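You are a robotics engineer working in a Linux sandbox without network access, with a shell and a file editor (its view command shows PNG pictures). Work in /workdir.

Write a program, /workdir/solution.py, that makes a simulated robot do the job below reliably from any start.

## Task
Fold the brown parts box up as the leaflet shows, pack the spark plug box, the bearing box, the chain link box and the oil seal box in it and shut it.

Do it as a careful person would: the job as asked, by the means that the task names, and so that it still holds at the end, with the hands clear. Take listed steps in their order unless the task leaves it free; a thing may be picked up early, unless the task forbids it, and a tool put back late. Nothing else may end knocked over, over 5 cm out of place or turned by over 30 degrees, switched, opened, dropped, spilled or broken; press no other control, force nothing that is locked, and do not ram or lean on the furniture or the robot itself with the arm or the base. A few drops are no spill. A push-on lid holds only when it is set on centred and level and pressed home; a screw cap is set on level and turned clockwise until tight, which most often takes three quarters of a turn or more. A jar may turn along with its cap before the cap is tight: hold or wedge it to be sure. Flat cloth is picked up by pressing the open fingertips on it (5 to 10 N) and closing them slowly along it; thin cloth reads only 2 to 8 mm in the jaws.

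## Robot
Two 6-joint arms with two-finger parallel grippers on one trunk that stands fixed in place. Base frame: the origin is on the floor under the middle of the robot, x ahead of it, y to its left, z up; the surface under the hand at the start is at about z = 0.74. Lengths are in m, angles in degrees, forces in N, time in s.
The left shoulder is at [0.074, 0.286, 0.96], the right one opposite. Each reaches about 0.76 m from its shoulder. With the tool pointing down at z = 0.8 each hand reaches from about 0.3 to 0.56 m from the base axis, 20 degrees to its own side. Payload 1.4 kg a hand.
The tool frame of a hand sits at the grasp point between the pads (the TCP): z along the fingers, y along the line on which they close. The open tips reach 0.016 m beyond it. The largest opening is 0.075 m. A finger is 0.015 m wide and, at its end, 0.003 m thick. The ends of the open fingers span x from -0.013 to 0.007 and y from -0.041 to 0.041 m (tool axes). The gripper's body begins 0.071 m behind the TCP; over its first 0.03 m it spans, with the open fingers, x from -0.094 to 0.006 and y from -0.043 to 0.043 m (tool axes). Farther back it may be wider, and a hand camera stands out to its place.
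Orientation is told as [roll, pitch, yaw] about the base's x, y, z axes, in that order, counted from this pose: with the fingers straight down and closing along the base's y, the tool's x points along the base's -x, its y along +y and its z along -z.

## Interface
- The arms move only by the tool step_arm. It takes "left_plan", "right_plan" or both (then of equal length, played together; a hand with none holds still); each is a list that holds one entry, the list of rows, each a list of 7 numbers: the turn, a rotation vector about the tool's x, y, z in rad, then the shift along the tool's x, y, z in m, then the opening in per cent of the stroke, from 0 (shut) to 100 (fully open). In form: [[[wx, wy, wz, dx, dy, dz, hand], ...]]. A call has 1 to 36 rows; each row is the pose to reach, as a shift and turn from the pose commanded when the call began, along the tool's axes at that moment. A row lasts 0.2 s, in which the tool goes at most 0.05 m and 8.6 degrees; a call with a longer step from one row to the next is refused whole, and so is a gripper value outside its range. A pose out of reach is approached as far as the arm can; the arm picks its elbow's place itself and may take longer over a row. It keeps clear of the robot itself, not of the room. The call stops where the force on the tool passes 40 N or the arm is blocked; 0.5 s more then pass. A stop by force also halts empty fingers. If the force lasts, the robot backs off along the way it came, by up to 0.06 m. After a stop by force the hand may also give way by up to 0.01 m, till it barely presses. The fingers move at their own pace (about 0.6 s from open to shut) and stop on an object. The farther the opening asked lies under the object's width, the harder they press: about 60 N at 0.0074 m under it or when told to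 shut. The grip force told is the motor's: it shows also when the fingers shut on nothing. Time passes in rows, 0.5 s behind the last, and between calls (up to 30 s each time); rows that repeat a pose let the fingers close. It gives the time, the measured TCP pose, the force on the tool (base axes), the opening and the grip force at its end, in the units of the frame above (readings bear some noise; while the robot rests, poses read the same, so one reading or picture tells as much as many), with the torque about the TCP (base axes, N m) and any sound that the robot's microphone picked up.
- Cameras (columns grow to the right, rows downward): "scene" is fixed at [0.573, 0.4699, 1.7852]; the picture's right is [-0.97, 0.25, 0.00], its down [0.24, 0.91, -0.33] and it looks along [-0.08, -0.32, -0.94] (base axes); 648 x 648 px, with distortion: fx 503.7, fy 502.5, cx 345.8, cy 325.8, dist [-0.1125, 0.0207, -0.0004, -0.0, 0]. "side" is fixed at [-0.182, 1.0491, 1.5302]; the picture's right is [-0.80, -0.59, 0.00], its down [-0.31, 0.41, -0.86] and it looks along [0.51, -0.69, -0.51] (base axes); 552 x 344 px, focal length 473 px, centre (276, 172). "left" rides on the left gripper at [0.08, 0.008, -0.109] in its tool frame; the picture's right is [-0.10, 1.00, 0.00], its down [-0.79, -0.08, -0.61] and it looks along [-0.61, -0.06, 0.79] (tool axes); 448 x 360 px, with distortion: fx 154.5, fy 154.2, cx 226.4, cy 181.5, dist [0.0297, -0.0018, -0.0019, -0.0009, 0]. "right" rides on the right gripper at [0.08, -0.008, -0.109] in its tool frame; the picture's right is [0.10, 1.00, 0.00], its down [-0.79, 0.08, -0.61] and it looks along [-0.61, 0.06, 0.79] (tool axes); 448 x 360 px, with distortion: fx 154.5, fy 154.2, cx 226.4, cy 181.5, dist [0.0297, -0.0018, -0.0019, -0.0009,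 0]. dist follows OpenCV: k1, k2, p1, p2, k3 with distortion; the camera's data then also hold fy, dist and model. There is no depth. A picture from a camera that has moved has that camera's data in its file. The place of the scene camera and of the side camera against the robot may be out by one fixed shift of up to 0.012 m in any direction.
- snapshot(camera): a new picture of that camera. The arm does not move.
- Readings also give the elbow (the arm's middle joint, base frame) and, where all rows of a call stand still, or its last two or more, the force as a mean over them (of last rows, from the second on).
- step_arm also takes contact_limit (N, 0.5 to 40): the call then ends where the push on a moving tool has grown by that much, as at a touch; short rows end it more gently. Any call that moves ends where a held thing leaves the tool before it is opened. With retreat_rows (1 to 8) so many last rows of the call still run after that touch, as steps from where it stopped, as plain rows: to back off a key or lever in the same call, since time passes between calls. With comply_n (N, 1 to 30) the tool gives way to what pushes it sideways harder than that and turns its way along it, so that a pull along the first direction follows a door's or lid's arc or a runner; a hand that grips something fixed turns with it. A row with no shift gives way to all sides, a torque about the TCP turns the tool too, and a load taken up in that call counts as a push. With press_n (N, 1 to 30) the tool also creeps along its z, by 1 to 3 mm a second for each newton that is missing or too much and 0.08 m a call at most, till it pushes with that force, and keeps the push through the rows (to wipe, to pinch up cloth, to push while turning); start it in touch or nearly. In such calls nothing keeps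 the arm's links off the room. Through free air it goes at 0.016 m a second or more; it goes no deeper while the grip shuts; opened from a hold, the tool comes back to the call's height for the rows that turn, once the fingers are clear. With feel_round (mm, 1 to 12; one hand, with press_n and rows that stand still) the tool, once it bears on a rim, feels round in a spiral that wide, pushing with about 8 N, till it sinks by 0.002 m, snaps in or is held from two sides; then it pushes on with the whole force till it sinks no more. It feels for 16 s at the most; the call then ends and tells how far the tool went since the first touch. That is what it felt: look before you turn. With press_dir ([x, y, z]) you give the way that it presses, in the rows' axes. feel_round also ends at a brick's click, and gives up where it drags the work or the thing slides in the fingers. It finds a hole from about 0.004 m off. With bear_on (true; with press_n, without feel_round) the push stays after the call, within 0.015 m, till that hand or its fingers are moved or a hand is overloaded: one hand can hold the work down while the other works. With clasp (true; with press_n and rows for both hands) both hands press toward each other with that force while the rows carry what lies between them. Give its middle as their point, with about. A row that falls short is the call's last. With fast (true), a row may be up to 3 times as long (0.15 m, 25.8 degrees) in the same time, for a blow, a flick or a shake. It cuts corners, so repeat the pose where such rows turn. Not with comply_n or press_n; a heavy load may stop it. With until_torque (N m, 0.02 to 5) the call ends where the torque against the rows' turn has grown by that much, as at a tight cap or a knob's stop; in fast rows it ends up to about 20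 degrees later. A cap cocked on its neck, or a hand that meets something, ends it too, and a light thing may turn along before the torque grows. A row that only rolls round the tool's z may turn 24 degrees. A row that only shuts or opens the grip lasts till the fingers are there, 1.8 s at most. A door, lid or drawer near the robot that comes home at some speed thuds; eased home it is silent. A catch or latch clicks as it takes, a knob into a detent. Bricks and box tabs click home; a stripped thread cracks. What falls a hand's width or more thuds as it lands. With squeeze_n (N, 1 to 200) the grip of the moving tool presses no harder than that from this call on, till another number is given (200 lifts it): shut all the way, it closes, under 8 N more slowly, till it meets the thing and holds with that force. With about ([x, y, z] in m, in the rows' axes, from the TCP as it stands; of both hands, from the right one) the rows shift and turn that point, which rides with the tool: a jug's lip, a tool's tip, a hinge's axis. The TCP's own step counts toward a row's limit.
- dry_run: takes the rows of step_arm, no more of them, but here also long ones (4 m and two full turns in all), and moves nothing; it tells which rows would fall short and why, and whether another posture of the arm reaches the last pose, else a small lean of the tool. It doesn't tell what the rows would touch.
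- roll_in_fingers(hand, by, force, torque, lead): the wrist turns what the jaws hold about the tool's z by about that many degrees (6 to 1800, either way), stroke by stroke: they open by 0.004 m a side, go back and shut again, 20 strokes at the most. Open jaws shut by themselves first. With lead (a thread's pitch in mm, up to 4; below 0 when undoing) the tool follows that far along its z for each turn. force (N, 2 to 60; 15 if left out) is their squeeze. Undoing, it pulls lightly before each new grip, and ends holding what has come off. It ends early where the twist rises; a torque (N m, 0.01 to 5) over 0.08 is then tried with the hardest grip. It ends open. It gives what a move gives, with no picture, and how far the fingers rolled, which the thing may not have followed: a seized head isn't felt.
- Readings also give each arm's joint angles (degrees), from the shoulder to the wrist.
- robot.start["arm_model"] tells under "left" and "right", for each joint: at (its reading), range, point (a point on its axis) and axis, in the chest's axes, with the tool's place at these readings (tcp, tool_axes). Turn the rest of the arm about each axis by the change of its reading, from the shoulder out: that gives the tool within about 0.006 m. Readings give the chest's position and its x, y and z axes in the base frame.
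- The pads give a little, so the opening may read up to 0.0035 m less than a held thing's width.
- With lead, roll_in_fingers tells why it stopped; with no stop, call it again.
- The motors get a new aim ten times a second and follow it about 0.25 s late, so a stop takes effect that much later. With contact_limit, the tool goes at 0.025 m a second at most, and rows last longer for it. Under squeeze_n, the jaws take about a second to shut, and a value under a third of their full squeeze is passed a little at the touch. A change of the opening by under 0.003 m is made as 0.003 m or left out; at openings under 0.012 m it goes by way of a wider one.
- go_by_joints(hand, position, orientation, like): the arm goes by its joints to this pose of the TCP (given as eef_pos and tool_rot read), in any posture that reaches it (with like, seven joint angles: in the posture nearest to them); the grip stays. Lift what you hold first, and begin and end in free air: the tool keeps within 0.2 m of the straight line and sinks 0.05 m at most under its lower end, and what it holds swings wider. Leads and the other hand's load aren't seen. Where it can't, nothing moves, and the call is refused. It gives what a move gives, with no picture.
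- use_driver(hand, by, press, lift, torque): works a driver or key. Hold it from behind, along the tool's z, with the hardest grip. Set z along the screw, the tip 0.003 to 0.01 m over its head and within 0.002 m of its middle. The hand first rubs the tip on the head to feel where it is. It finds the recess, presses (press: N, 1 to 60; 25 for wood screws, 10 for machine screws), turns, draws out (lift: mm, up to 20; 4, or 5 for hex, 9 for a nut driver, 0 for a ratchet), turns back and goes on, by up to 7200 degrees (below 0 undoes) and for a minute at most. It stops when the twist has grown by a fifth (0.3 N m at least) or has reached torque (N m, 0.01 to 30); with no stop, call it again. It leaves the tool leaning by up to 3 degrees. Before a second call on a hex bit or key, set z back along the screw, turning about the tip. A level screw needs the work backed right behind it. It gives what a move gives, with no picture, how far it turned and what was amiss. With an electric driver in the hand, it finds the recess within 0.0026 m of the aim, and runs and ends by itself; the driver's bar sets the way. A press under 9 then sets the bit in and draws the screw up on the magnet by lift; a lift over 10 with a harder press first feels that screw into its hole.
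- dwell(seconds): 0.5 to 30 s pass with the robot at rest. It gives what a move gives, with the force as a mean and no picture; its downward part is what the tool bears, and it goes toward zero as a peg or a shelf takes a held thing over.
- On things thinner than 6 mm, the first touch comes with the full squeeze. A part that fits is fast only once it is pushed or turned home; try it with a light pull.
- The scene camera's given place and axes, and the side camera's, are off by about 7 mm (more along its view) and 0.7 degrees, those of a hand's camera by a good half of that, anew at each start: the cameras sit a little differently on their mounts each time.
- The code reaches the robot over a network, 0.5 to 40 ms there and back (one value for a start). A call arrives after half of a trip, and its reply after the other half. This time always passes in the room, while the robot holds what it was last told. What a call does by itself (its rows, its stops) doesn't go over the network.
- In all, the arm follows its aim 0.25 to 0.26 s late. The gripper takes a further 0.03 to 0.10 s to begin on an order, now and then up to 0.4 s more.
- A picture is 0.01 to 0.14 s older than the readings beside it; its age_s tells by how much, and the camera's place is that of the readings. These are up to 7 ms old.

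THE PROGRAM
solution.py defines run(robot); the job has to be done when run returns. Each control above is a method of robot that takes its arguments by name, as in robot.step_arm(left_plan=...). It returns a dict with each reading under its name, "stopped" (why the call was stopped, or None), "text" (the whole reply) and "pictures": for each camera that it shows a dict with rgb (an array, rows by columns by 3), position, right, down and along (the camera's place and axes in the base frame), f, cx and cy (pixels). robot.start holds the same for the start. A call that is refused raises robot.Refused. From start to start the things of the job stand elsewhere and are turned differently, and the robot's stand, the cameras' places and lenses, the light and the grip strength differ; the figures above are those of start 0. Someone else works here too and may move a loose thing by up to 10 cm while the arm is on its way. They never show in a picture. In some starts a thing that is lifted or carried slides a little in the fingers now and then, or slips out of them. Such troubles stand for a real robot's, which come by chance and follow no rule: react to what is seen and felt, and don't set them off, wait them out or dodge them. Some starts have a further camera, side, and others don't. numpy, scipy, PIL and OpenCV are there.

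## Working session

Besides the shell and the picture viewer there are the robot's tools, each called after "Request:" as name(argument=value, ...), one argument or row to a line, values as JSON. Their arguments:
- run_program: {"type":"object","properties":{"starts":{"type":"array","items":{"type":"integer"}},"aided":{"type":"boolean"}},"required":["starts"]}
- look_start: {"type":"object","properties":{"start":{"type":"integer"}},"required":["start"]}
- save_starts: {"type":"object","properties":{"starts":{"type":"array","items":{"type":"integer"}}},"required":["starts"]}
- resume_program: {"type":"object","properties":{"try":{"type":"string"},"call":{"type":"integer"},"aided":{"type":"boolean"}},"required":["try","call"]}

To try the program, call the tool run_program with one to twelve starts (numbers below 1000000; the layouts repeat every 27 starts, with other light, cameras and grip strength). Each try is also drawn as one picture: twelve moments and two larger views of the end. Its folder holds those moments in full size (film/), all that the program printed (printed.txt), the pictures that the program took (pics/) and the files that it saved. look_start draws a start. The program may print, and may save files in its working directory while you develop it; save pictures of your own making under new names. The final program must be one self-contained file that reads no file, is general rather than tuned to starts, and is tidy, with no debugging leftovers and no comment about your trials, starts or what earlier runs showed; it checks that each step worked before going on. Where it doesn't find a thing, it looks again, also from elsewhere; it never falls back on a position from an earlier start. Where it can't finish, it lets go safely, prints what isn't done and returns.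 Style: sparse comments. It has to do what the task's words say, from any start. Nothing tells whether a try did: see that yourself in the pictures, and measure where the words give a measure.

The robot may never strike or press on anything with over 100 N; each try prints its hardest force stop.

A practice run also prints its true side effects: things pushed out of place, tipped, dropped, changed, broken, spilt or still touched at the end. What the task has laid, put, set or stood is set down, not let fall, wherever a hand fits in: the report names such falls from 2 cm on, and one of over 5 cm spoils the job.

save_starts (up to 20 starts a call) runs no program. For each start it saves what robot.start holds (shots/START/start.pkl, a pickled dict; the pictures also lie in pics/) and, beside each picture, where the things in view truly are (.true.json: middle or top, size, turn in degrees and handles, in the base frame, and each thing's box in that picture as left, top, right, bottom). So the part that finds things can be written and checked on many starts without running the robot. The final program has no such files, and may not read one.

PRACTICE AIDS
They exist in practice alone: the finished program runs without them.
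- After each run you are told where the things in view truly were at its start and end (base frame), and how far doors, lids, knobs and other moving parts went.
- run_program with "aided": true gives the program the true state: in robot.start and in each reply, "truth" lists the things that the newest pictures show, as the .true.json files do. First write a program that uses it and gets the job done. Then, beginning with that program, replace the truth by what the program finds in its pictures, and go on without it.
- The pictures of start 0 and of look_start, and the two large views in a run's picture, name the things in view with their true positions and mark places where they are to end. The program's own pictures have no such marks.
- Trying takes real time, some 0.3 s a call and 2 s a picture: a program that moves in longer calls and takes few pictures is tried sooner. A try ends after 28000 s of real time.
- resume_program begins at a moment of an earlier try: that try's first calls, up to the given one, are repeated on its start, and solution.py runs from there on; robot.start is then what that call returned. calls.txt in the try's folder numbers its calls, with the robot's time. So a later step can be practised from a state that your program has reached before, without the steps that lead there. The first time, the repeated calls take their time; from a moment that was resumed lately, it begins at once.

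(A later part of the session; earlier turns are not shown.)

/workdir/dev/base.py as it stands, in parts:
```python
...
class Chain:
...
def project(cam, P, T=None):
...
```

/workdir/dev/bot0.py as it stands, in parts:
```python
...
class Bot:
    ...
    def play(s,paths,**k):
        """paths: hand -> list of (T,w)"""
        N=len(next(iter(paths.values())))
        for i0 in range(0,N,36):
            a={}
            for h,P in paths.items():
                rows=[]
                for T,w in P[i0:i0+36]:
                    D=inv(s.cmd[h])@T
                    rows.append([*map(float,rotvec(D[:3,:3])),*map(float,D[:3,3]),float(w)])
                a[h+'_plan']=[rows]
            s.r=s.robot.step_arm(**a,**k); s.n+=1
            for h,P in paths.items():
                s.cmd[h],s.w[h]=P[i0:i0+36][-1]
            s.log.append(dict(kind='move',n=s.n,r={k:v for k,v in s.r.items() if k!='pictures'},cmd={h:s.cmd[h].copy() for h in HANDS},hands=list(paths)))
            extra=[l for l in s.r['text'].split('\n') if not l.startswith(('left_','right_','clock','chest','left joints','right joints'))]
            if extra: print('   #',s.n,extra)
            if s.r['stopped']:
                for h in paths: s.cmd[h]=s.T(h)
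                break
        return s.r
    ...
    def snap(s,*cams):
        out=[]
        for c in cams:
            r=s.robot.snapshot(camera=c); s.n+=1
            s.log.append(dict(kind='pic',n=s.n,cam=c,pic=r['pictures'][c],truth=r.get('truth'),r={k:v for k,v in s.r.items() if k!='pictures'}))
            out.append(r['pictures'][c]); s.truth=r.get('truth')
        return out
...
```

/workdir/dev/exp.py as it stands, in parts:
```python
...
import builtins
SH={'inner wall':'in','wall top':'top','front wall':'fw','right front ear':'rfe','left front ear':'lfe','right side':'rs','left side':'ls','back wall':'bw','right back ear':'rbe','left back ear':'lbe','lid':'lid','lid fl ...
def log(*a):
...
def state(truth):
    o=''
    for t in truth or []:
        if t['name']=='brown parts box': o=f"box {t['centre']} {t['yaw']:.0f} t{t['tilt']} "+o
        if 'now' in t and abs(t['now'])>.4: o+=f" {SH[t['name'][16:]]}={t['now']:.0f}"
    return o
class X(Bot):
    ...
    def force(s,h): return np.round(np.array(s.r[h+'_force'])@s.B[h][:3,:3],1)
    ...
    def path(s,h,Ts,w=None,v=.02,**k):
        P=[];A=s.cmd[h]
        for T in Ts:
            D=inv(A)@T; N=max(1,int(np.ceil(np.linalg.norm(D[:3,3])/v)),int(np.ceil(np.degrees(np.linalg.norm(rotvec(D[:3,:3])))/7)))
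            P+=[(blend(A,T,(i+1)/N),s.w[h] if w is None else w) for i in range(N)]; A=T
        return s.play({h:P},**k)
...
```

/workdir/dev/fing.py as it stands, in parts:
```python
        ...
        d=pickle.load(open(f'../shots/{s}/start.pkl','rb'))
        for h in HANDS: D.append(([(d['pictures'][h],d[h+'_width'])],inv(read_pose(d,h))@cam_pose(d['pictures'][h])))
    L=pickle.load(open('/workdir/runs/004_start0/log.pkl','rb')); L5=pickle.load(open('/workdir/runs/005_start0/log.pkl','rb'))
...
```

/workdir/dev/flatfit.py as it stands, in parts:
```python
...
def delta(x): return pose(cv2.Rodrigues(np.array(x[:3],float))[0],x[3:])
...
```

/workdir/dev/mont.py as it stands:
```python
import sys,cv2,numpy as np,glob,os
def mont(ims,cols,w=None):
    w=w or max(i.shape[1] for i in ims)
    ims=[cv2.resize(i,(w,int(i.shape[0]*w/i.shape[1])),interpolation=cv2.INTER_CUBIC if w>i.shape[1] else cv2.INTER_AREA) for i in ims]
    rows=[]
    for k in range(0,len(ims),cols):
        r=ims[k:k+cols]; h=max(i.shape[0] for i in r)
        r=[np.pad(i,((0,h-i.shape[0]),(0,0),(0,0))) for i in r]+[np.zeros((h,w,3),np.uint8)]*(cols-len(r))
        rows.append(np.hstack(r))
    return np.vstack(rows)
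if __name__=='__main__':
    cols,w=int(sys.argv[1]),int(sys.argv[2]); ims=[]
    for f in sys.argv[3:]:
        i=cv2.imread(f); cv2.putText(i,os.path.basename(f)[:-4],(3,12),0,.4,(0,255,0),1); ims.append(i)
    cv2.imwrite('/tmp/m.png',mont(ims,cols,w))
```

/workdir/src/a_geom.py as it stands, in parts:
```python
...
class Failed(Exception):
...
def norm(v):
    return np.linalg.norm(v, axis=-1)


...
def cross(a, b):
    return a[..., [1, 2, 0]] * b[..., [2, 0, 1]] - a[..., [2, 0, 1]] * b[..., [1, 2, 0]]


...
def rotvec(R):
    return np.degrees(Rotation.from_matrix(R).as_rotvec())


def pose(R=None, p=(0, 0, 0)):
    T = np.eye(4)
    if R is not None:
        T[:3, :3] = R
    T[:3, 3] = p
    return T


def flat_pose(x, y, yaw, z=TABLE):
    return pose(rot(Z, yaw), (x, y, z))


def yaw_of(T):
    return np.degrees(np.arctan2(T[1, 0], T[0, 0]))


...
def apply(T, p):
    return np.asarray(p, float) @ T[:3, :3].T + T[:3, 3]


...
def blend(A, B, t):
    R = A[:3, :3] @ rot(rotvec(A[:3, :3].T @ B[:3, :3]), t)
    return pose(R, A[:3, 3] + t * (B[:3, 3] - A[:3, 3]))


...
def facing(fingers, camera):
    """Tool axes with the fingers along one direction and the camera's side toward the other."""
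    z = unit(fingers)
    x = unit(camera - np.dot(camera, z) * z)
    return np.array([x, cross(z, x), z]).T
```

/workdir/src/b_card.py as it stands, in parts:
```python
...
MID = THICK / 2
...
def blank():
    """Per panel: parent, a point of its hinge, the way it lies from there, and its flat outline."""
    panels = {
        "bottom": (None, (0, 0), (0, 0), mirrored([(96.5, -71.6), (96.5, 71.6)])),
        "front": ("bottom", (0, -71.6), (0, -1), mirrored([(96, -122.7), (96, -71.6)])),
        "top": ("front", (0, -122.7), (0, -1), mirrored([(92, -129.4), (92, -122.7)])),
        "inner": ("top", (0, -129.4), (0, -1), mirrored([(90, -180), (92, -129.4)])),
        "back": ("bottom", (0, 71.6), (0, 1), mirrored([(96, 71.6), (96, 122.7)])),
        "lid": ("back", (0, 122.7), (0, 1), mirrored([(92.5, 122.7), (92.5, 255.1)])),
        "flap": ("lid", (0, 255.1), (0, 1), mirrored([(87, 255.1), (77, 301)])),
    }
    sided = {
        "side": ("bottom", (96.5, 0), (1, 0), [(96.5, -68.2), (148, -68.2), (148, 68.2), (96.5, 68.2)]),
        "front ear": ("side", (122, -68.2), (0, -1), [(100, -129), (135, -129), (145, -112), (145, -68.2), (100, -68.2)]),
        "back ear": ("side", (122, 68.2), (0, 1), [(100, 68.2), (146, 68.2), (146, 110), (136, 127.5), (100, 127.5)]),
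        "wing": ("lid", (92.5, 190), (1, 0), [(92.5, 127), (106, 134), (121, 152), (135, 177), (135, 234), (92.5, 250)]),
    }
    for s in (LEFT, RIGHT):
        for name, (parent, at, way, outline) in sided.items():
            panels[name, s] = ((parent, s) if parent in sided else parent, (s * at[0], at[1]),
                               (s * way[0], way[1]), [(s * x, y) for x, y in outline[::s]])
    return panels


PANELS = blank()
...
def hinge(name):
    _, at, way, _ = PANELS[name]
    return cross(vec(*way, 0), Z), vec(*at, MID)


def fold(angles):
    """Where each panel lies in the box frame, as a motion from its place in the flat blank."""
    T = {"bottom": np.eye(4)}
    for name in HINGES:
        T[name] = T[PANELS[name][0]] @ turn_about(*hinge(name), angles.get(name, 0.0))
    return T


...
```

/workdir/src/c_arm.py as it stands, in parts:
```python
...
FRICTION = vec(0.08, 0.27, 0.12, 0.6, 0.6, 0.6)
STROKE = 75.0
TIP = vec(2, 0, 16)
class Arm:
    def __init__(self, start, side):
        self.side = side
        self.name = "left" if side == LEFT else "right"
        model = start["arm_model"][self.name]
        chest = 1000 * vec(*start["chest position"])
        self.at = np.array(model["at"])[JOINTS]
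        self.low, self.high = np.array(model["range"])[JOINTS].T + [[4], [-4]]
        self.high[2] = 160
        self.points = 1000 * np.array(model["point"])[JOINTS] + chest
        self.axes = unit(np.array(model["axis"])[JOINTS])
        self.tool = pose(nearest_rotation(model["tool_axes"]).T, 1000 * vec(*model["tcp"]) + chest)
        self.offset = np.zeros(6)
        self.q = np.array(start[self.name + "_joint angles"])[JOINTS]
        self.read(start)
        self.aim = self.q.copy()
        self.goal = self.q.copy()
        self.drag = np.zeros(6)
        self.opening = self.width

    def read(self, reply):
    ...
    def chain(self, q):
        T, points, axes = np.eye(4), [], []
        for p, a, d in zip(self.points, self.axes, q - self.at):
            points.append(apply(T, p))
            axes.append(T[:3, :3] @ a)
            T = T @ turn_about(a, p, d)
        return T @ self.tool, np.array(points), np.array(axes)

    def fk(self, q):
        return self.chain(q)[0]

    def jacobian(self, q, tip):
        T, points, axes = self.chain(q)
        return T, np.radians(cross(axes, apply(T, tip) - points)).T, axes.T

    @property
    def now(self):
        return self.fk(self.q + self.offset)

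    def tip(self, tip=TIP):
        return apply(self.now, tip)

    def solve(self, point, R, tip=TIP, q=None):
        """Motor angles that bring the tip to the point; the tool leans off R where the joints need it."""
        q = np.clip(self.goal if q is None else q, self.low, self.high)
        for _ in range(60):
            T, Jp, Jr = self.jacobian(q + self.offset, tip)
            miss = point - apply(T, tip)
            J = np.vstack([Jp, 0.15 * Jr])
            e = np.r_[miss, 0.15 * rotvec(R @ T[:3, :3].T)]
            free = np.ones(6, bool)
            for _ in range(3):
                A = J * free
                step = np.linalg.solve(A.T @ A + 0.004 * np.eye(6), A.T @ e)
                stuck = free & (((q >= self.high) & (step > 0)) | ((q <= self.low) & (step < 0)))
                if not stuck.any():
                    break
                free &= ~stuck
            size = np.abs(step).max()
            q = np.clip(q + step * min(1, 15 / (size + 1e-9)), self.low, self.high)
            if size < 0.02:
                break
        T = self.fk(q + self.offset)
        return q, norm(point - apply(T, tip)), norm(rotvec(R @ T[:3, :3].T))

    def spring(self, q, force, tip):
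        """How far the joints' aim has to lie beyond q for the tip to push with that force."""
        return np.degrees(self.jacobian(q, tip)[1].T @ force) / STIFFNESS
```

```bash
cd /workdir/dev; cat > cal3.py <<'E'
import pickle,sys
from fing import *
np.set_printoptions(precision=1)
O=pickle.load(open('cal0.pkl','rb')); out={}
def grav(ch,q):
    T,P,A=ch.fk(q,True); tau=np.zeros(6)
    ms=[(1,1.0,(P[1]+P[2])/2),(2,1.0,(P[2]+P[3])/2),(3,.4,P[4]),(5,.9,apply(T,(-0.01,0,-.11)))]
    for i,m,c in ms:
        for j in range(i+1): tau[j]+=A[j]@np.cross(c-P[j],(0,0,-9.81*m))
    return tau
for (s,h),o in O.items():
    ch=Chain(o['start'],h); D=[d for d in o['D'] if d['n']>110]; G=[grav(ch,d['q'])/[5,5,5,1,1,1] for d in D]
    for mode in (0,1,2):
        def f(x):
            M=o['M']@delta(x[:6]); R=[]
            for d,g in zip(D,G):
                dq=x[6:12]+x[21:]*g
                T=ch.fk(d['q']+dq)
                if mode: T[:3,3]=ch.fk(d['q']+dq-x[6:12]+x[12:18])[:3,3]
                if mode!=1: T[:3,3]+=x[18:21]
                E=inv(T)@o['B']@d['C']@inv(M); R.append(np.r_[rotvec(E[:3,:3])*100,apply(E,(0,0,.016))*1000-(0,0,16)])
            return np.r_[np.ravel(R),x[:3]*100,x[3:6]*500,x[6:18]*.2,x[18:21]*100,x[21:]*.5]
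        r=least_squares(f,np.zeros(27),loss='soft_l1',max_nfev=25); R=r.fun[:len(D)*6].reshape(-1,6)
        print(s,h[0],mode,np.sqrt((R**2).mean(0)),'M',(r.x[:6]*1000).round(),'q',r.x[6:12],r.x[12:18],r.x[18:21]*1000,r.x[21:])
E
python cal3.py
```

```text
0 l 0 [0.6 0.9 0.5 1.  1.  1.8] M [-7. -3. -5.  1.  1. -0.] q [-0.3 -1.5  0.1  1.2  0.  -0.2] [-0. -0.  0. -0.  0.  0.] [ 7.4 -3.2 -0.3] [ 0.   0.7  0.9  0.3  0.6 -1.2]
0 l 1 [0.6 0.7 0.4 1.9 1.6 2. ] M [-7. -6. -6.  0.  1.  1.] q [-0.4  0.1  0.1  0.1  0.3 -0.3] [-0.5  0.4 -2.   2.  -0.4 -0.7] [ 0. -0.  0.] [ 0.   0.3  0.6  0.8 -0.3 -1.6]
0 l 2 [0.5 0.8 0.4 0.9 0.9 1.7] M [-2. -4. -5.  1.  2. -0.] q [-0.4  0.1  0.1  0.1  0.2 -0.4] [-0.2  1.2 -0.5  1.3 -0.3 -0.1] [ 8.5 -2.1  9.2] [ 0.   0.1  0.8  0.3  0.9 -2.2]
0 r 0 [0.9 0.5 0.4 1.2 1.5 1.4] M [-2.  4.  4. -0.  1.  0.] q [ 0.3  1.6 -2.9  3.6  0.5  0.4] [-0.  0. -0.  0.  0. -0.] [10.8 -4.   1.1] [-0.  -0.2  1.6  0.4  0.5  0.3]
0 r 1 [0.9 0.4 0.4 2.1 2.2 1.8] M [-3.  5.  3. -0.  0.  1.] q [0.2 0.9 0.9 0.9 0.5 0.4] [-0.9  2.9 -4.5  3.6  0.5 -0.3] [-0.  0. -0.] [-0.  -0.7  2.1  0.3 -0.1 -0.1]
0 r 2 [0.8 0.4 0.4 1.2 1.4 1.4] M [-1.  5.  4. -0.  1.  0.] q [0.1 0.9 0.9 0.9 0.5 0.2] [ 0.5  2.5 -3.   3.7  0.5  0.2] [12.1 -4.6  4.9] [-0.  -0.4  1.6  0.4  0.7  0.2]
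19 l 0 [0.8 1.  0.5 1.5 1.5 1.8] M [-9. -1. -1.  0.  1. -0.] q [-0.  -0.1  0.3 -3.7  1.1  1.2] [-0. -0. -0.  0. -0.  0.] [-8.8 -2.5  7.3] [ 0.   0.1  1.5  0.1  0.2 -0.5]
19 l 1 [0.8 0.9 0.5 1.4 1.6 2.1] M [-1. -5. -4. -0.  3. -2.] q [-0.2 -1.2 -1.2 -1.2  1.5  1. ] [ 0.6 -2.9  2.5 -2.1  0.3 -0. ] [0. 0. 0.] [-0.   1.1 -0.9  0.2  1.  -1.4]
19 l 2 [0.7 0.8 0.5 1.3 1.2 1.6] M [-2. -4. -4.  0.  2. -0.] q [ 0.  -1.  -1.  -1.   1.5  1.2] [-0.   2.   0.  -3.4  0.1  0.4] [-7.1 -0.8 16. ] [-0.  -0.2  0.8  0.3  0.7 -1.5]
19 r 0 [0.9 0.4 0.4 3.3 1.6 1.5] M [-6.  6.  5.  0.  3. -2.] q [-0.2 -0.8  0.1 -6.5  0.3  1.6] [ 0.  0. -0.  0.  0.  0.] [-20.6   1.    4.8] [-0.   0.4  1.  -0.   0.8 -0.1]
19 r 1 [1.2 0.7 0.5 3.7 2.4 1.9] M [-1.  9.  8. -0.  8. -6.] q [-0.2 -2.5 -2.5 -2.5  0.4  1.6] [ 1.4 -4.2  4.1 -5.8 -0.3  0.3] [-0.  0. -0.] [ 0.   1.3 -0.3 -0.8  2.   0.4]
19 r 2 [0.7 0.3 0.4 3.3 1.5 1.5] M [-3.  7.  4.  0.  3. -2.] q [-0.2 -2.3 -2.3 -2.3  0.3  1.7] [-0.1  0.3  0.1 -6.4  0.   1.1] [-19.1   0.4   9.2] [ 0.   0.2  0.9 -0.1  1.  -0.5]
23 l 0 [0.6 0.9 0.4 1.5 1.2 1.8] M [-3. -4. -5.  1.  2. -2.] q [ 0.4 -2.2  1.9 -5.9  0.6 -0.7] [ 0.  0. -0.  0.  0. -0.] [-14.3  -2.7   4.2] [-0.   0.7  0.5  0.2  0.8 -1.3]
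23 l 1 [0.8 1.2 0.6 1.7 2.2 2.3] M [ 2. -5. -5.  1.  6. -6.] q [-0.1 -2.  -2.  -2.   0.6 -1.1] [ 1.4 -4.9  5.  -4.6  0.7 -1. ] [-0.  0. -0.] [-0.   1.5 -1.6 -0.2  1.6 -1.5]
23 l 2 [0.5 0.7 0.4 1.3 1.2 1.6] M [ 1. -4. -4.  1.  2. -2.] q [ 0.  -1.8 -1.8 -1.8  0.6 -0.9] [ 0.6 -0.4  2.  -5.5  0.2 -0.4] [-12.6  -0.3  11.7] [ 0.   0.4 -0.5  0.4  1.1 -1.8]
23 r 0 [0.5 0.5 0.4 0.8 1.3 0.9] M [-3.  1. -0.  0.  1. -1.] q [ 0.5  0.3 -0.8  0.5  1.3 -3.9] [ 0. -0.  0.  0.  0.  0.] [2.6 2.1 2.6] [0.  0.1 0.7 0.3 0.7 0.2]
23 r 1 [0.5 0.4 0.4 0.8 1.3 1. ] M [-3.  3.  2. -1.  0. -1.] q [ 0.5 -0.1 -0.1 -0.1  1.5 -4. ] [ 0.3  0.1 -1.2  0.5  0.7 -3.4] [ 0. -0.  0.] [ 0.   0.2  0.5  0.6  0.3 -0. ]
23 r 2 [0.5 0.3 0.4 0.7 1.2 0.9] M [-2.  2.  3. -1.  1. -1.] q [ 0.4  0.   0.   0.   1.5 -4.1] [ 0.6  0.8 -0.6  0.2  0.6 -3.1] [4.7 0.1 5.4] [-0.   0.   0.7  0.3  0.7  0.1]
```

```bash
cd /workdir/dev; cat > cal2.py <<'E'
import pickle,sys
from fing import *
O=pickle.load(open('cal0.pkl','rb')); out={}
for (s,h),o in O.items():
    ch=Chain(o['start'],h); D=[d for d in o['D'] if d['n']>110]
    def f(x):
        M=o['M']@delta(x[:6]); B=o['B']; R=[]
        for d in D:
            T=ch.fk(d['q']+x[6:12]); T[:3,3]+=x[12:]/1000
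            E=inv(T)@B@d['C']@inv(M); R.append(np.r_[rotvec(E[:3,:3])*100,apply(E,(0,0,.016))*1000-(0,0,16)])
        return np.r_[np.ravel(R),x[:3]*300,x[3:6]*2000,x[6:12]*.2,x[12:]*.1]
    r=least_squares(f,np.zeros(15),loss='soft_l1'); R=r.fun[:len(D)*6].reshape(-1,6)
    print(s,h,np.sqrt((R**2).mean(0)).round(1),(r.x[:6]*1000).round(1),r.x[6:].round(2)); out[s,h]=r.x[6:]
pickle.dump(out,open('offs.pkl','wb'))
E
python cal2.py
cd ../src; python - <<'E'
s=open('c_arm.py').read()
s=s.replace("""        self.offset = np.zeros(6)
""","""        self.offset, self.shift = np.zeros(6), np.zeros(3)
""")
s=s.replace("""    def jacobian(self, q, tip):
        T, points, axes = self.chain(q)
        return T, np.radians(cross(axes, apply(T, tip) - points)).T, axes.T
""","""    def jacobian(self, q, tip=TIP):
        \"\"\"The true tool pose at these motor angles, and how the tip shifts and turns with each.\"\"\"
        T, points, axes = self.chain(q + self.offset)
        return pose(None, self.shift) @ T, np.radians(cross(axes, apply(T, tip) - points)).T, axes.T
""")
s=s.replace("return self.fk(self.q + self.offset)","return self.jacobian(self.q)[0]").replace("self.jacobian(q + self.offset, tip)","self.jacobian(q, tip)").replace("T = self.fk(q + self.offset)","T = self.jacobian(q)[0]")
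s+='''

class Way:
    """A place for a fingertip in the base frame, with the push it is to give there."""

    def __init__(self, point, R, tip=TIP, opening=None, push=(0, 0, 0), speed=150):
        self.point, self.R, self.tip, self.opening = vec(*point), R, vec(*tip), opening
        self.push, self.speed = vec(*push), speed


class Rig:
    def __init__(self, robot):
        self.robot = robot
        self.arms = {s: Arm(robot.start, s) for s in (LEFT, RIGHT)}
        self.text = ""

    def call(self, control, **arguments):
        reply = getattr(self.robot, control)(**arguments)
        if "left_eef_pos" in reply:
            self.text = reply["text"]
            for arm in self.arms.values():
                arm.read(reply)
        return reply

    def wait(self, seconds):
        self.call("dwell", seconds=seconds)

    def jump(self, side, q):
        arm = self.arms[side]
        T = arm.fk(q)
        self.call("go_by_joints", hand=arm.name, position=(T[:3, 3] / 1000).tolist(),
                  orientation=Rotation.from_matrix(T[:3, :3] @ DOWN).as_euler("xyz", degrees=True).tolist(),
                  like=np.insert(q, 2, 0).tolist())
        arm.aim, arm.goal, arm.drag, arm.push = q.copy(), q.copy(), np.zeros(6), np.zeros(3)

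    def plan(self, side, ways):
        """Rows of (goal, drag, push, aim, opening) that lead the arm through the ways."""
        arm = self.arms[side]
        q, drag, push, aim, opening = arm.goal, arm.drag, arm.push, arm.aim, arm.opening
        rows = []
        for way in ways:
            end, miss, _ = arm.solve(way.point, way.R, way.tip, q)
            if miss > 6:
                raise Failed(f"the {arm.name} hand can't reach {np.round(way.point)}")
            A, B = (arm.jacobian(k)[0] @ pose(None, way.tip) for k in (q, end))
            push0, opening0 = push, opening
            opening1 = opening if way.opening is None else way.opening
            steps = max(norm(B[:3, 3] - A[:3, 3]) / (0.2 * way.speed), norm(rotvec(A[:3, :3].T @ B[:3, :3])) / 6,
                        norm(way.push - push) / 6, abs(opening1 - opening) / 25, 1)
            for t in np.linspace(0, 1, int(np.ceil(steps)) + 1)[1:]:
                T = blend(A, B, t)
                last, q = q, end if t == 1 else arm.solve(T[:3, 3], T[:3, :3], way.tip, q)[0]
                drag = np.clip(drag + 3 * (q - last), -FRICTION, FRICTION)
                push, opening = push0 + t * (way.push - push0), opening0 + t * (opening1 - opening0)
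                before, aim = aim, np.clip(q + drag + arm.spring(q, push, way.tip), arm.low - 3, arm.high + 3)
                D = inv(arm.fk(before)) @ arm.fk(aim)
                parts = int(max(norm(D[:3, 3]) / 45, norm(rotvec(D[:3, :3])) / 8)) + 1
                rows += [(q, drag, push, before + (aim - before) * (k + 1) / parts, opening) for k in range(parts)]
        return rows

    def play(self, plans, **options):
        plans = {s: rows for s, rows in plans.items() if rows}
        length = max(map(len, plans.values()), default=0)
        for first in range(0, length, 36):
            arguments = dict(options)
            for s, rows in plans.items():
                arm = self.arms[s]
                back, steps = inv(arm.fk(arm.aim)), []
                for i in range(first, min(first + 36, length)):
                    arm.goal, arm.drag, arm.push, arm.aim, arm.opening = rows[min(i, len(rows) - 1)]
                    D = back @ arm.fk(arm.aim)
                    steps.append([*np.radians(rotvec(D[:3, :3])).tolist(), *(D[:3, 3] / 1000).tolist(),
                                  float(np.clip(100 * arm.opening / STROKE, 0, 100))])
                arguments[arm.name + "_plan"] = [steps]
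            stopped = self.call("step_arm", **arguments)["stopped"]
            if stopped:
                raise Failed(f"the arm stopped: {stopped}")

    def move(self, ways, **options):
        self.play({s: self.plan(s, w) for s, w in ways.items()}, **options)
'''
s=s.replace("""        self.drag = np.zeros(6)
""","""        self.drag, self.push = np.zeros(6), np.zeros(3)
""")
open('c_arm.py','w').write(s)
E
cd ../dev; cat > lab.py <<'E'
import sys,pickle,builtins,os,glob
sys.path[:0]=['/workdir/src','/workdir/dev']
from c_arm import *
np.set_printoptions(precision=1,suppress=True,linewidth=200)
NAMES={'inner wall':'inner','wall top':'top','front wall':'front','back wall':'back','lid':'lid','lid flap':'flap'}
for s,n in ((LEFT,'left'),(RIGHT,'right')):
    NAMES.update({n+' side':('side',s),n+' front ear':('front ear',s),n+' back ear':('back ear',s),n+' lid wing':('wing',s)})
def short(k): return k if isinstance(k,str) else 'LR'[k[1]>0]+''.join(w[0] for w in k[0].split())
def log(*a):
    with open('log.txt','a') as f: builtins.print(*a,file=f)
def truth_state(things,angles=None,B=None):
    angles=dict(angles or {}); seen=[]; P=[];Q=[]
    for t in things or []:
        if 'now' in t: k=NAMES[t['name'][16:]]; angles[k]=t['now']; seen.append((k,t))
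    F=fold(angles)
    for k,t in seen:
        if PANELS[k][0]=='bottom': P.append(hinge(k)[1]); Q.append(1000*vec(*t['pivot']))
    for t in things or []:
        if t['name']=='brown parts box':
            P.append(vec(0,0,MID)); Q.append(1000*vec(*t['centre'])); yaw=t['yaw']
            P=np.array(P);Q=np.array(Q); R=rot(Z,yaw)
            if len(P)>3: R=Rotation.align_vectors(Q-Q.mean(0),P-P.mean(0))[0].as_matrix()
            B=pose(R,Q.mean(0)-R@P.mean(0))
            if abs(B[2,3]-TABLE)<1.5 and B[2,2]>cos(.8): B=flat_pose(B[0,3],B[1,3],yaw_of(B))
    return angles,B,[k for k,t in seen]
class Lab(Rig):
    def __init__(s,robot,start=0,ck=None):
        super().__init__(robot); s.pics=[]; s.n=0
        if ck:
            d=pickle.load(open(sorted(glob.glob(f'/workdir/runs/{ck[0]}_start{start}/ck_{ck[1]}.pkl'))[-1],'rb')); s.__dict__.update(d)
        else:
            o=pickle.load(open('/workdir/dev/offs.pkl','rb'))
            for a in s.arms.values():
                if (start,a.name) in o: a.offset,a.shift=o[start,a.name][:6],o[start,a.name][6:]
            s.angles,s.B,_=truth_state(robot.start['truth']); s.start={k:v for k,v in robot.start.items()}
            s.clock=0
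    def call(s,c,**k):
        s.n+=1; r=super().call(c,**k); s.clock=r.get('clock',s.clock)
        if c=='step_arm':
            x=[l for l in r['text'].split('\n') if not l.startswith(('left_','right_','clock','chest','left joints','right joints'))]
            if x: log('   #',s.n,x)
        return r
    def ck(s,name):
        pickle.dump({k:v for k,v in s.__dict__.items() if k not in('robot','pics')},open(f'ck_{name}.pkl','wb')); log('CHECKPOINT',name,'call',s.n)
    def see(s,*cams):
        seen=[]
        for c in cams or ('scene',):
            r=s.call('snapshot',camera=c); s.truth=r['truth']; s.angles,s.B,k=truth_state(r['truth'],s.angles,s.B); seen+=k
            s.pics.append(dict(n=s.n,cam=c,pic=r['pictures'][c],truth=r['truth'],q={k:a.q for k,a in s.arms.items()},width={k:a.width for k,a in s.arms.items()},push={k:a.push for k,a in s.arms.items()}))
        for p in s.pics[-len(cams or 'x'):]: p.update(angles=dict(s.angles),B=s.B,seen=seen)
        return seen
    def rep(s,tag,side=None,tip=TIP,cams=('scene',)):
        seen=s.see(*cams); o=f'{s.n} t={s.clock} {tag}'
        if side:
            a=s.arms[side]; Bi=inv(s.B)
            o+=f' goal{apply(Bi@a.jacobian(a.goal)[0],tip)} tip{apply(Bi,a.tip(tip))} F{(a.force@s.B[:3,:3]).round()} w{a.width:.1f}'
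        log(o,f'box{s.B[:3,3].round()} {yaw_of(s.B):.1f} t{np.degrees(np.arccos(min(1,s.B[2,2]))):.0f}',' '.join(f"{short(k)}={v:.0f}{'' if k in seen else '?'}" for k,v in s.angles.items() if abs(v)>1.5))
    def W(s,p,R,tip=TIP,w=None,push=(0,0,0),v=150): return Way(apply(s.B,p),s.B[:3,:3]@R,tip,w,s.B[:3,:3]@vec(*push),v)
    def go(s,side,*ways,**k): s.move({side:ways},**k)
    def hop(s,side,way): s.jump(side,s.arms[side].solve(way.point,way.R,way.tip)[0])
    def here(s,side,tip=TIP): return apply(inv(s.B),s.arms[side].tip(tip))
    def save(s): pickle.dump(dict(start=s.start,pics=s.pics),open('pics.pkl','wb'))
def hand(out=0,back=0,side=LEFT,turn=0):
    """fingers down; hand leaning `out` to its own side and `back` toward the robot; camera toward the robot turned by `turn` to the outside"""
    return facing((-side*np.tan(np.radians(out)),np.tan(np.radians(back)),-1),rot(Z,side*turn)@-Y)
E
cat > view.py <<'E'
import sys,glob,os,cv2,pickle,numpy as np
from mont import mont
# usage: view.py run[_startN] cams n0 n1|- cols width [x0 y0 x1 y1]
a=sys.argv[1:]
run=a.pop(0) if a[0][0].isdigit() else ''
d=sorted(glob.glob(f'/workdir/runs/{run}*'),key=os.path.getmtime)[-1]
cams=a[0].split(','); ims=[]
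sel=[int(x) for x in a[1].split(',') if x] if a[2]=='-' else range(int(a[1]),int(a[2])+1)
for p in pickle.load(open(d+'/pics.pkl','rb'))['pics']:
    if p['cam'] in cams and (p['n'] in sel or a[2]=='-' and any(0<k-p['n']<len(cams) for k in sel)):
        i=p['pic']['rgb'][...,::-1]; w=int(a[4]); h=w*4//5
        if p['cam'] in('scene','side'):
            from base import project
            c=project(p['pic'],p['B'][:3,3]/1000+(0,0,.03)); r=int(os.environ.get('R',110))
            i=cv2.getRectSubPix(np.ascontiguousarray(i),(2*r,2*r*4//5),tuple(map(float,c)))
        elif len(a)>5: x0,y0,x1,y1=map(int,a[5:9]); i=i[y0:y1,x0:x1]
        i=cv2.resize(i,(w,h),interpolation=cv2.INTER_CUBIC)
        cv2.putText(i,f"{p['n']} {p['cam']}",(3,14),0,.5,(0,255,0),1); ims.append(i)
cv2.imwrite('/tmp/m.png',mont(ims[:24],int(a[3]))); print(d,len(ims))
E
cat > /workdir/solution.py <<'E'
import sys
sys.path.insert(0,'/workdir/dev')
from lab import *
def hold(b,s,x,y,out=20,back=10,N=18):
    R=hand(out,back,s)
    b.go(s,b.W((x,y,45),R,w=0),b.W((x,y,10),R),b.W((x,y,3),R,v=40),b.W((x,y,3),R,push=(0,0,-N)))
def side(b,s):
    W=b.W; tip=vec(2,s*-15*-1,16)
    R=hand(12,8,s); tip=vec(3,15*s*np.sign(R[0,1]),16)
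    b.move({s:[W((s*160,0,70),R,tip,30)],-s:[W((-s*30,0,70),hand(20,10,-s),w=0)]})
    hold(b,-s,-s*15,0)
    b.go(s,W((s*154,0,12),R,tip),W((s*154,0,0),R,tip,v=40,push=(0,0,-4))); b.rep('down',s,tip,(b.arms[s].name,))
    z=b.here(s,tip)[2]
    b.go(s,W((s*148,0,z),R,tip,v=20,push=(-s*4,0,-2)),W((s*147,0,z),R,tip,push=(-s*9,0,-1))); b.rep('in',s,tip,(b.arms[s].name,))
    b.go(s,*[W((s*(96.5+51*cos(a)),0,z+51*sin(a)),R,tip,push=(-s*7,0,2),v=25) for a in (6,12,18)]); b.rep('lift',s,tip,(b.arms[s].name,))
    R=hand(35,8,s)
    b.go(s,W((s*156,0,z+14),R,tip),W((s*156,0,z+1),R,tip,v=40)); b.rep('low',s,tip,(b.arms[s].name,))
    b.go(s,W((s*145,0,z+1),R,tip,v=25,push=(-s*3,0,0))); b.rep('under',s,tip,(b.arms[s].name,))
    def P(a,r=40,f=3.5): return W((s*(96.5+r*cos(a)+2*sin(a)),0,MID+r*sin(a)-2*cos(a)),R,tip,push=(-s*f*sin(a),0,f*cos(a)),v=50)
    b.go(s,*[P(a,47 if a<40 else 40) for a in range(10,91,10)]); b.rep('90',s,tip,(b.arms[s].name,))
    b.go(s,*[P(a) for a in (100,110,120,130,138)]); b.rep('138',s,tip,(b.arms[s].name,))
    b.wait(4)
    b.go(s,*[P(a,42,0) for a in (120,100,80,70)],W((s*130,0,75),R,tip)); b.rep('off',s,tip,(b.arms[s].name,'scene'))
    b.go(-s,W((-s*15,0,3),hand(20,10,-s)),W((-s*40,0,90),hand(20,10,-s)))
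def run(robot):
    b=Lab(robot)
    try:
        for s in (LEFT,RIGHT): b.hop(s,b.W((s*150,0,130),hand(10,10,s)))
        side(b,LEFT); side(b,RIGHT); b.rep('sides',cams=('left','right','scene','side')); b.ck('sides')
    finally: b.save()
E
```

```text
0 left [0.6 1.  0.5 1.2 1.2 1.9] [-10.5  -0.9  -3.6   0.3   0.6  -0.1] [-0.28  0.58  0.5   0.77 -0.08 -0.28  6.23 -2.24  4.18]
0 right [0.9 0.6 0.4 1.2 1.8 1.5] [-3.9  3.6  3.7 -0.1  1.  -0.1] [ 0.29  1.08 -1.49  4.05  0.5   0.37 11.4  -3.49 -0.94]
19 left [0.8 1.1 0.5 1.5 1.6 1.9] [-10.1  -0.5  -0.5   0.    0.8  -0.3] [ 0.07  0.15  1.23 -3.49  1.08  1.23 -8.8  -1.42  7.07]
19 right [0.8 0.5 0.4 3.4 1.9 1.6] [-8.9  4.7  1.7  0.1  2.3 -1.4] [ -0.24   0.64   0.47  -6.63   0.21   1.69 -22.62  -0.17   8.06]
23 left [0.8 0.9 0.4 1.7 1.3 2. ] [-7.1 -0.7 -2.3  0.2  1.2 -0.5] [  0.42  -0.16   1.97  -6.35   0.47  -0.62 -15.86  -1.18   9.77]
23 right [0.5 0.6 0.4 0.9 1.4 1. ] [-4.9  1.2 -0.2  0.2  1.1 -0.9] [ 0.43  0.59 -0.23  0.63  1.26 -3.95  2.31  2.15  2.72]
```

Request:
run_program(
  starts=[0],
  aided=true,
)

```text
start 0: the program ran to its end; ended at 50 s after 48 calls; force stops 0; side effects: none; picture: runs/015_start0/film.png
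truly, at the start (base frame, m): brown parts box middle [0.434, 0.036, 0.741], turned -108.0 degrees; spark plug box middle [0.468, -0.346, 0.76], turned 53.0 degrees; brown parts box inside top [0.436, 0.035, 0.743], turned -108.0 degrees; bearing box middle [0.519, -0.279, 0.758], turned 53.0 degrees; chain link box middle [0.375, -0.276, 0.758], turned 53.0 degrees; oil seal box middle [0.427, -0.209, 0.757], turned 53.0 degrees; brown parts box inner wall middle [0.287, 0.083, 0.741], turned to -0.0 degrees (shut 90.0, open 0.0); brown parts box wall top middle [0.314, 0.074, 0.741], turned to -0.0 degrees (shut 90.0, open 0.0); brown parts box front wall middle [0.341, 0.066, 0.741], turned to -0.0 degrees (shut 90.0, open 0.0); brown parts box right front ear middle [0.304, -0.051, 0.741], turned to -0.0 degrees (shut 90.0, open 0.0); brown parts box right side middle [0.397, -0.08, 0.741], turned to 0.0 degrees (shut 90.0, open 0.0); brown parts box left front ear middle [0.378, 0.182, 0.741], turned to -0.0 degrees (shut 90.0, open 0.0); order board middle [0.449, -0.276, 0.744], turned 53.0 degrees; brown parts box left side middle [0.471, 0.152, 0.741], turned to 0.0 degrees (shut 90.0, open 0.0); brown parts box back wall middle [0.527, 0.006, 0.741], turned to -0.0 degrees (shut 90.0, open 0.0); brown parts box right back ear middle [0.489, -0.11, 0.741], turned to 0.0 degrees (shut 90.0, open 0.0)
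truly, at the end (base frame, m): brown parts box middle [0.435, 0.037, 0.742], turned -108.0 degrees; spark plug box middle [0.468, -0.346, 0.76], turned 53.0 degrees; brown parts box inside top [0.436, 0.036, 0.743], turned -108.0 degrees; bearing box middle [0.519, -0.279, 0.758], turned 53.0 degrees; chain link box middle [0.375, -0.276, 0.758], turned 53.0 degrees; oil seal box middle [0.427, -0.209, 0.757], turned 53.0 degrees; brown parts box right side middle [0.397, -0.079, 0.742], turned to 0.8 degrees (shut 90.0, open 0.0); brown parts box left side middle [0.472, 0.153, 0.742], turned to 0.0 degrees (shut 90.0, open 0.0); brown parts box right front ear middle [0.305, -0.05, 0.742], turned to 0.0 degrees (shut 90.0, open 0.0); brown parts box right back ear middle [0.49, -0.109, 0.742], turned to 0.0 degrees (shut 90.0, open 0.0); brown parts box front wall middle [0.342, 0.067, 0.742], turned to 0.0 degrees (shut 90.0, open 0.0); brown parts box back wall middle [0.527, 0.007, 0.742], turned to 0.0 degrees (shut 90.0, open 0.0); brown parts box left front ear middle [0.379, 0.183, 0.742], turned to 0.0 degrees (shut 90.0, open 0.0); brown parts box left back ear middle [0.564, 0.124, 0.742], turned to 0.0 degrees (shut 90.0, open 0.0); brown parts box wall top middle [0.314, 0.075, 0.742], turned to -0.0 degrees (shut 90.0, open 0.0); brown parts box inner wall middle [0.287, 0.084, 0.742], turned to -0.0 degrees (shut 90.0, open 0.0)
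truly, parts that move: brown parts box inner wall turns from 90 (shut) to 0 (open) degrees: -0 at the start, -0 to -0 on the way, -0 at the end; brown parts box wall top turns from 90 (shut) to 0 (open) degrees: -0 at the start, -0 to -0 on the way, -0 at the end; brown parts box front wall turns from 90 (shut) to 0 (open) degrees: -0 at the start, -0 to -0 on the way, 0 at the end; brown parts box right front ear turns from 90 (shut) to 0 (open) degrees: -0 at the start, -0 to -0 on the way, 0 at the end; brown parts box right side turns from 90 (shut) to 0 (open) degrees: 0 at the start, 0 to 0.8 on the way, 0.8 at the end; brown parts box left front ear turns from 90 (shut) to 0 (open) degrees: -0 at the start, -0 to -0 on the way, 0 at the end; brown parts box left side turns from 90 (shut) to 0 (open) degrees: 0 at the start, 0 to 0 on the way, 0 at the end; brown parts box back wall turns from 90 (shut) to 0 (open) degrees: -0 at the start, -0 to -0 on the way, 0 at the end
```

```bash
cd /workdir; cat $(ls -dt runs/*|head -1)/log.txt
```

```text
6 t=7.2 down goal[-154.    0.    0.] tip[-153.8   -4.6   -0.8] F[-1. -0.  6.] w30.4 box[434.  36. 740.] -107.6 t0 
8 t=8.3 in goal[-147.     0.    -0.8] tip[-143.3   -3.2   -0.3] F[-6.  5.  4.] w30.8 box[434.  36. 740.] -107.6 t0 
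10 t=10.2 lift goal[-145.   -0.   15.] tip[-129.2   -0.2   18.3] F[-1. -1. -2.] w30.4 box[434.  36. 740.] -107.6 t0 
12 t=12.0 low goal[-156.     0.     0.2] tip[-155.9   -0.6   -0.1] F[ 2. -9.  5.] w30.4 box[434.  36. 740.] -107.6 t0 
14 t=13.1 under goal[-145.     0.     0.2] tip[-143.6    0.8    1.2] F[-5.  7. -1.] w30.4 box[434.  36. 740.] -107.6 t0 
16 t=15.7 90 goal[-98.5   0.   41.5] tip[-91.2  -0.7  43.6] F[-3.  9. -2.] w30.4 box[434.  36. 740.] -107.6 t0 
18 t=17.3 138 goal[-67.9   0.2  29.8] tip[-65.4  -1.2  28.6] F[-1. -1.  2.] w30.4 box[434.  36. 740.] -107.5 t0 
22 t=24.2 off goal[-130.   -0.   75.] tip[-132.2    2.    72.4] F[-0.  2. -4.] w30.4 box[434.  36. 740.] -107.5 t0 
27 t=31.1 down goal[154.9   0.4   0. ] tip[158.7  -2.2  -0.2] F[ 3. -2. 13.] w29.6 box[435.  37. 740.] -107.8 t0 
29 t=32.3 in goal[147.   -0.   -0.2] tip[145.2  -3.    1.6] F[ 7. -2.  3.] w30.0 box[435.  37. 740.] -107.8 t0 
31 t=34.1 lift goal[145.   -0.   15.5] tip[131.6   1.1  20. ] F[ 0.  1. -4.] w29.6 box[435.  37. 740.] -107.8 t0 
33 t=35.8 low goal[156.    0.    0.8] tip[157.5  -2.7   0.7] F[ 2. -1.  5.] w29.6 box[435.  37. 740.] -107.8 t0 
35 t=37.0 under goal[145.   -0.    0.8] tip[154.6  -4.3   0.2] F[19. -2. 20.] w30.0 box[435.  37. 740.] -107.8 t0 
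37 t=39.6 90 goal[98.5 -0.  41.5] tip[92.4 -0.4 44. ] F[ 5. -4.  1.] w29.6 box[435.  37. 740.] -107.8 t0 
39 t=41.1 138 goal[68.1 -0.  29.8] tip[68.3 -0.5 27.5] F[ 5. -4.  2.] w29.6 box[435.  37. 740.] -107.8 t0 
43 t=48.0 off goal[130.  -0.  75.] tip[129.2   2.8  76.7] F[-5.  3. -1.] w29.6 box[435.  37. 740.] -107.8 t0 
48 t=50.1 sides box[435.  37. 740.] -107.8 t0 
CHECKPOINT sides call 48
```

```bash
cd /workdir/dev; python view.py left,right 6,8,10,27,29,31 - 3 600 150 110 300 230
```

```text
/workdir/runs/015_start0 6
```

View /tmp/m.png

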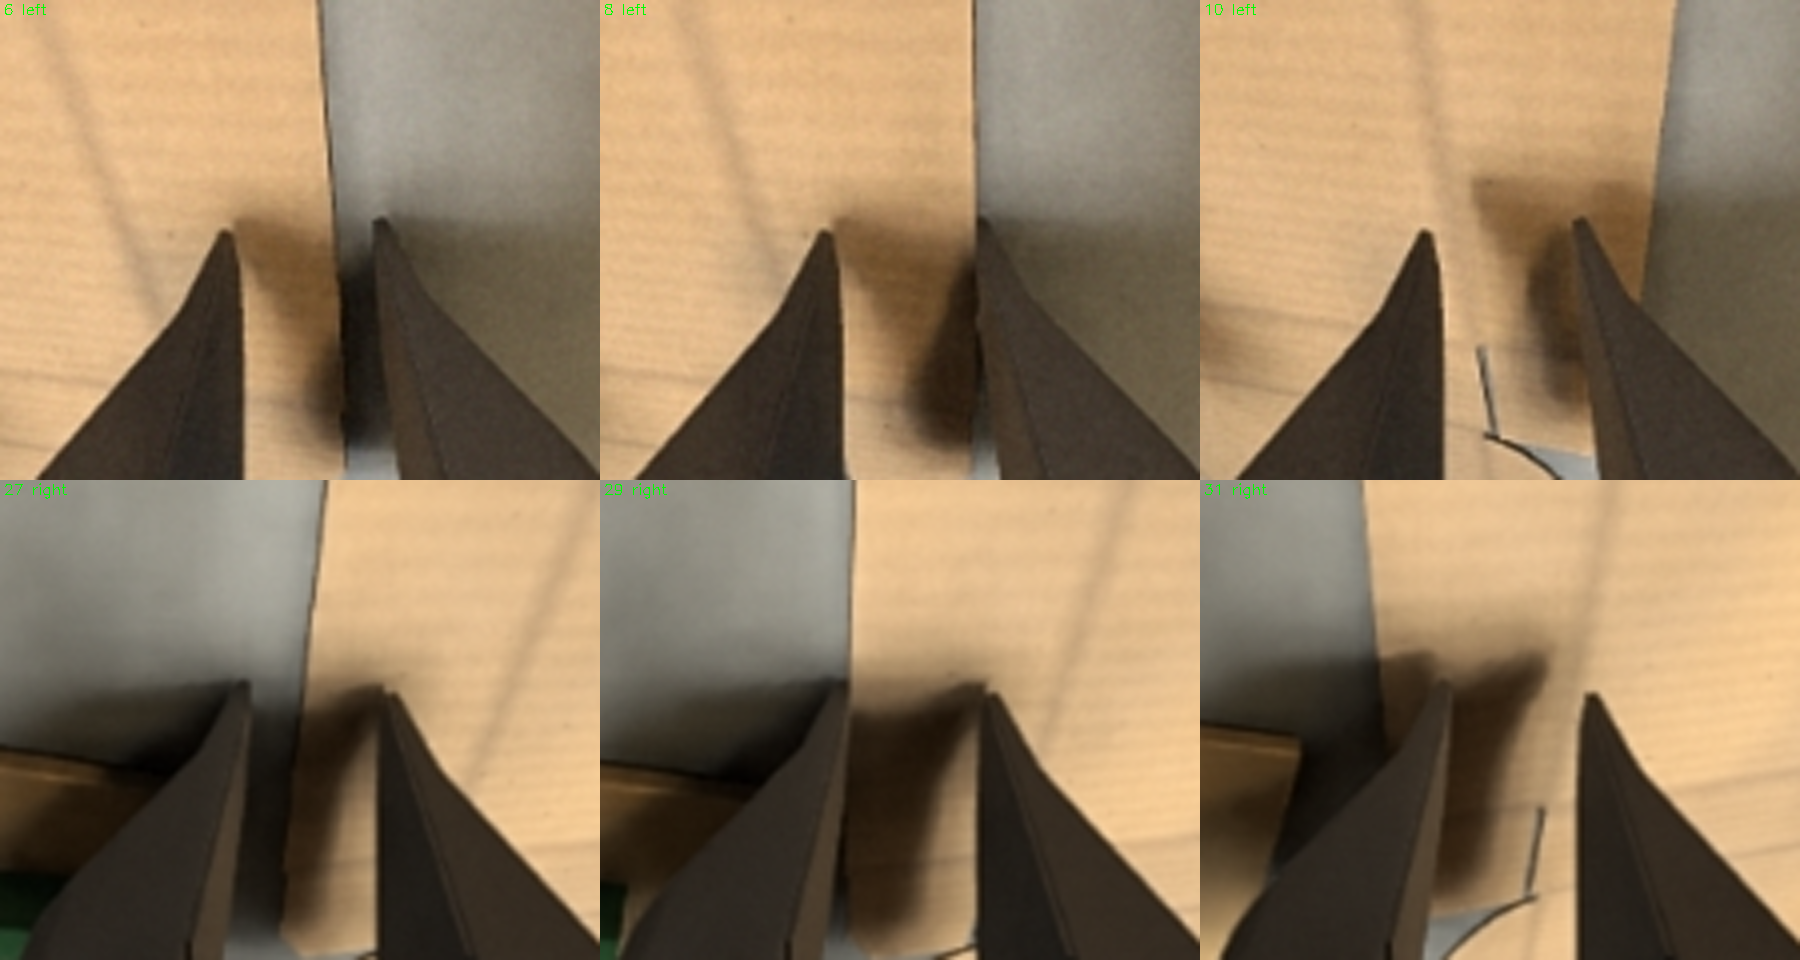

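```bash
cat > /workdir/solution.py <<'E'
import sys
sys.path.insert(0,'/workdir/dev')
from lab import *
def hold(b,s,x,y,out=20,back=10,N=25):
    R=hand(out,back,s)
    b.go(s,b.W((x,y,45),R,w=0),b.W((x,y,10),R),b.W((x,y,3),R,v=40),b.W((x,y,3),R,push=(0,0,-N)))
def trial(b,s,out,back,F,w,turn=0,v=25):
    W=b.W; R=hand(out,back,s,turn); tip=vec(3,w/2*s*np.sign(R[0,1]) if w else -1.4*s*np.sign(R[0,1]),16)
    b.go(s,W((s*153,0,12),R,tip,w),W((s*153,0,0),R,tip,v=40,push=(0,0,-3)))
    z=b.here(s,tip)[2]
    b.go(s,W((s*148,0,z),R,tip,v=20,push=(-s*4,0,-2)),W((s*147,0,z),R,tip,push=(-s*F,0,-2))); p0=b.here(s,tip); f0=b.arms[s].force@b.B[:3,:3]
    b.go(s,W((s*147,0,z+5),R,tip,push=(-s*F,0,2),v=v)); b.see(b.arms[s].name); p1=b.here(s,tip); f1=b.arms[s].force@b.B[:3,:3]
    e=51.5*sin(b.angles['side',s])
    b.go(s,W((s*156,0,z+10),R,tip)); b.see()
    log(b.n,f'out{out} back{back} turn{turn} F{F} w{w} z{z:.1f} x{s*p0[0]:.1f} dz{p0[2]-z:.1f} f{f0[[0,2]].round()} -> x{s*p1[0]:.1f} rise{p1[2]-p0[2]:.1f} edge{e:.1f} f{f1[[0,2]].round()} rest',b.angles['side',s])
def run(robot):
    st={0.434:0,0.424:19,0.458:23}[robot.start['truth'][0]['centre'][0]]
    b=Lab(robot,st)
    try:
        for s in (LEFT,RIGHT): b.hop(s,b.W((s*150,0,130),hand(10,10,s)))
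        s=LEFT if st!=19 else RIGHT
        hold(b,-s,-s*15,0)
        for out,w in ((12,30),(6,75),(20,30),(12,0),(0,0)):
            for back in (8,0,20):
                for F in (7,13):
                    trial(b,s,out,back,F,w)
    finally: b.save()
E
```

```text
(no output)
```

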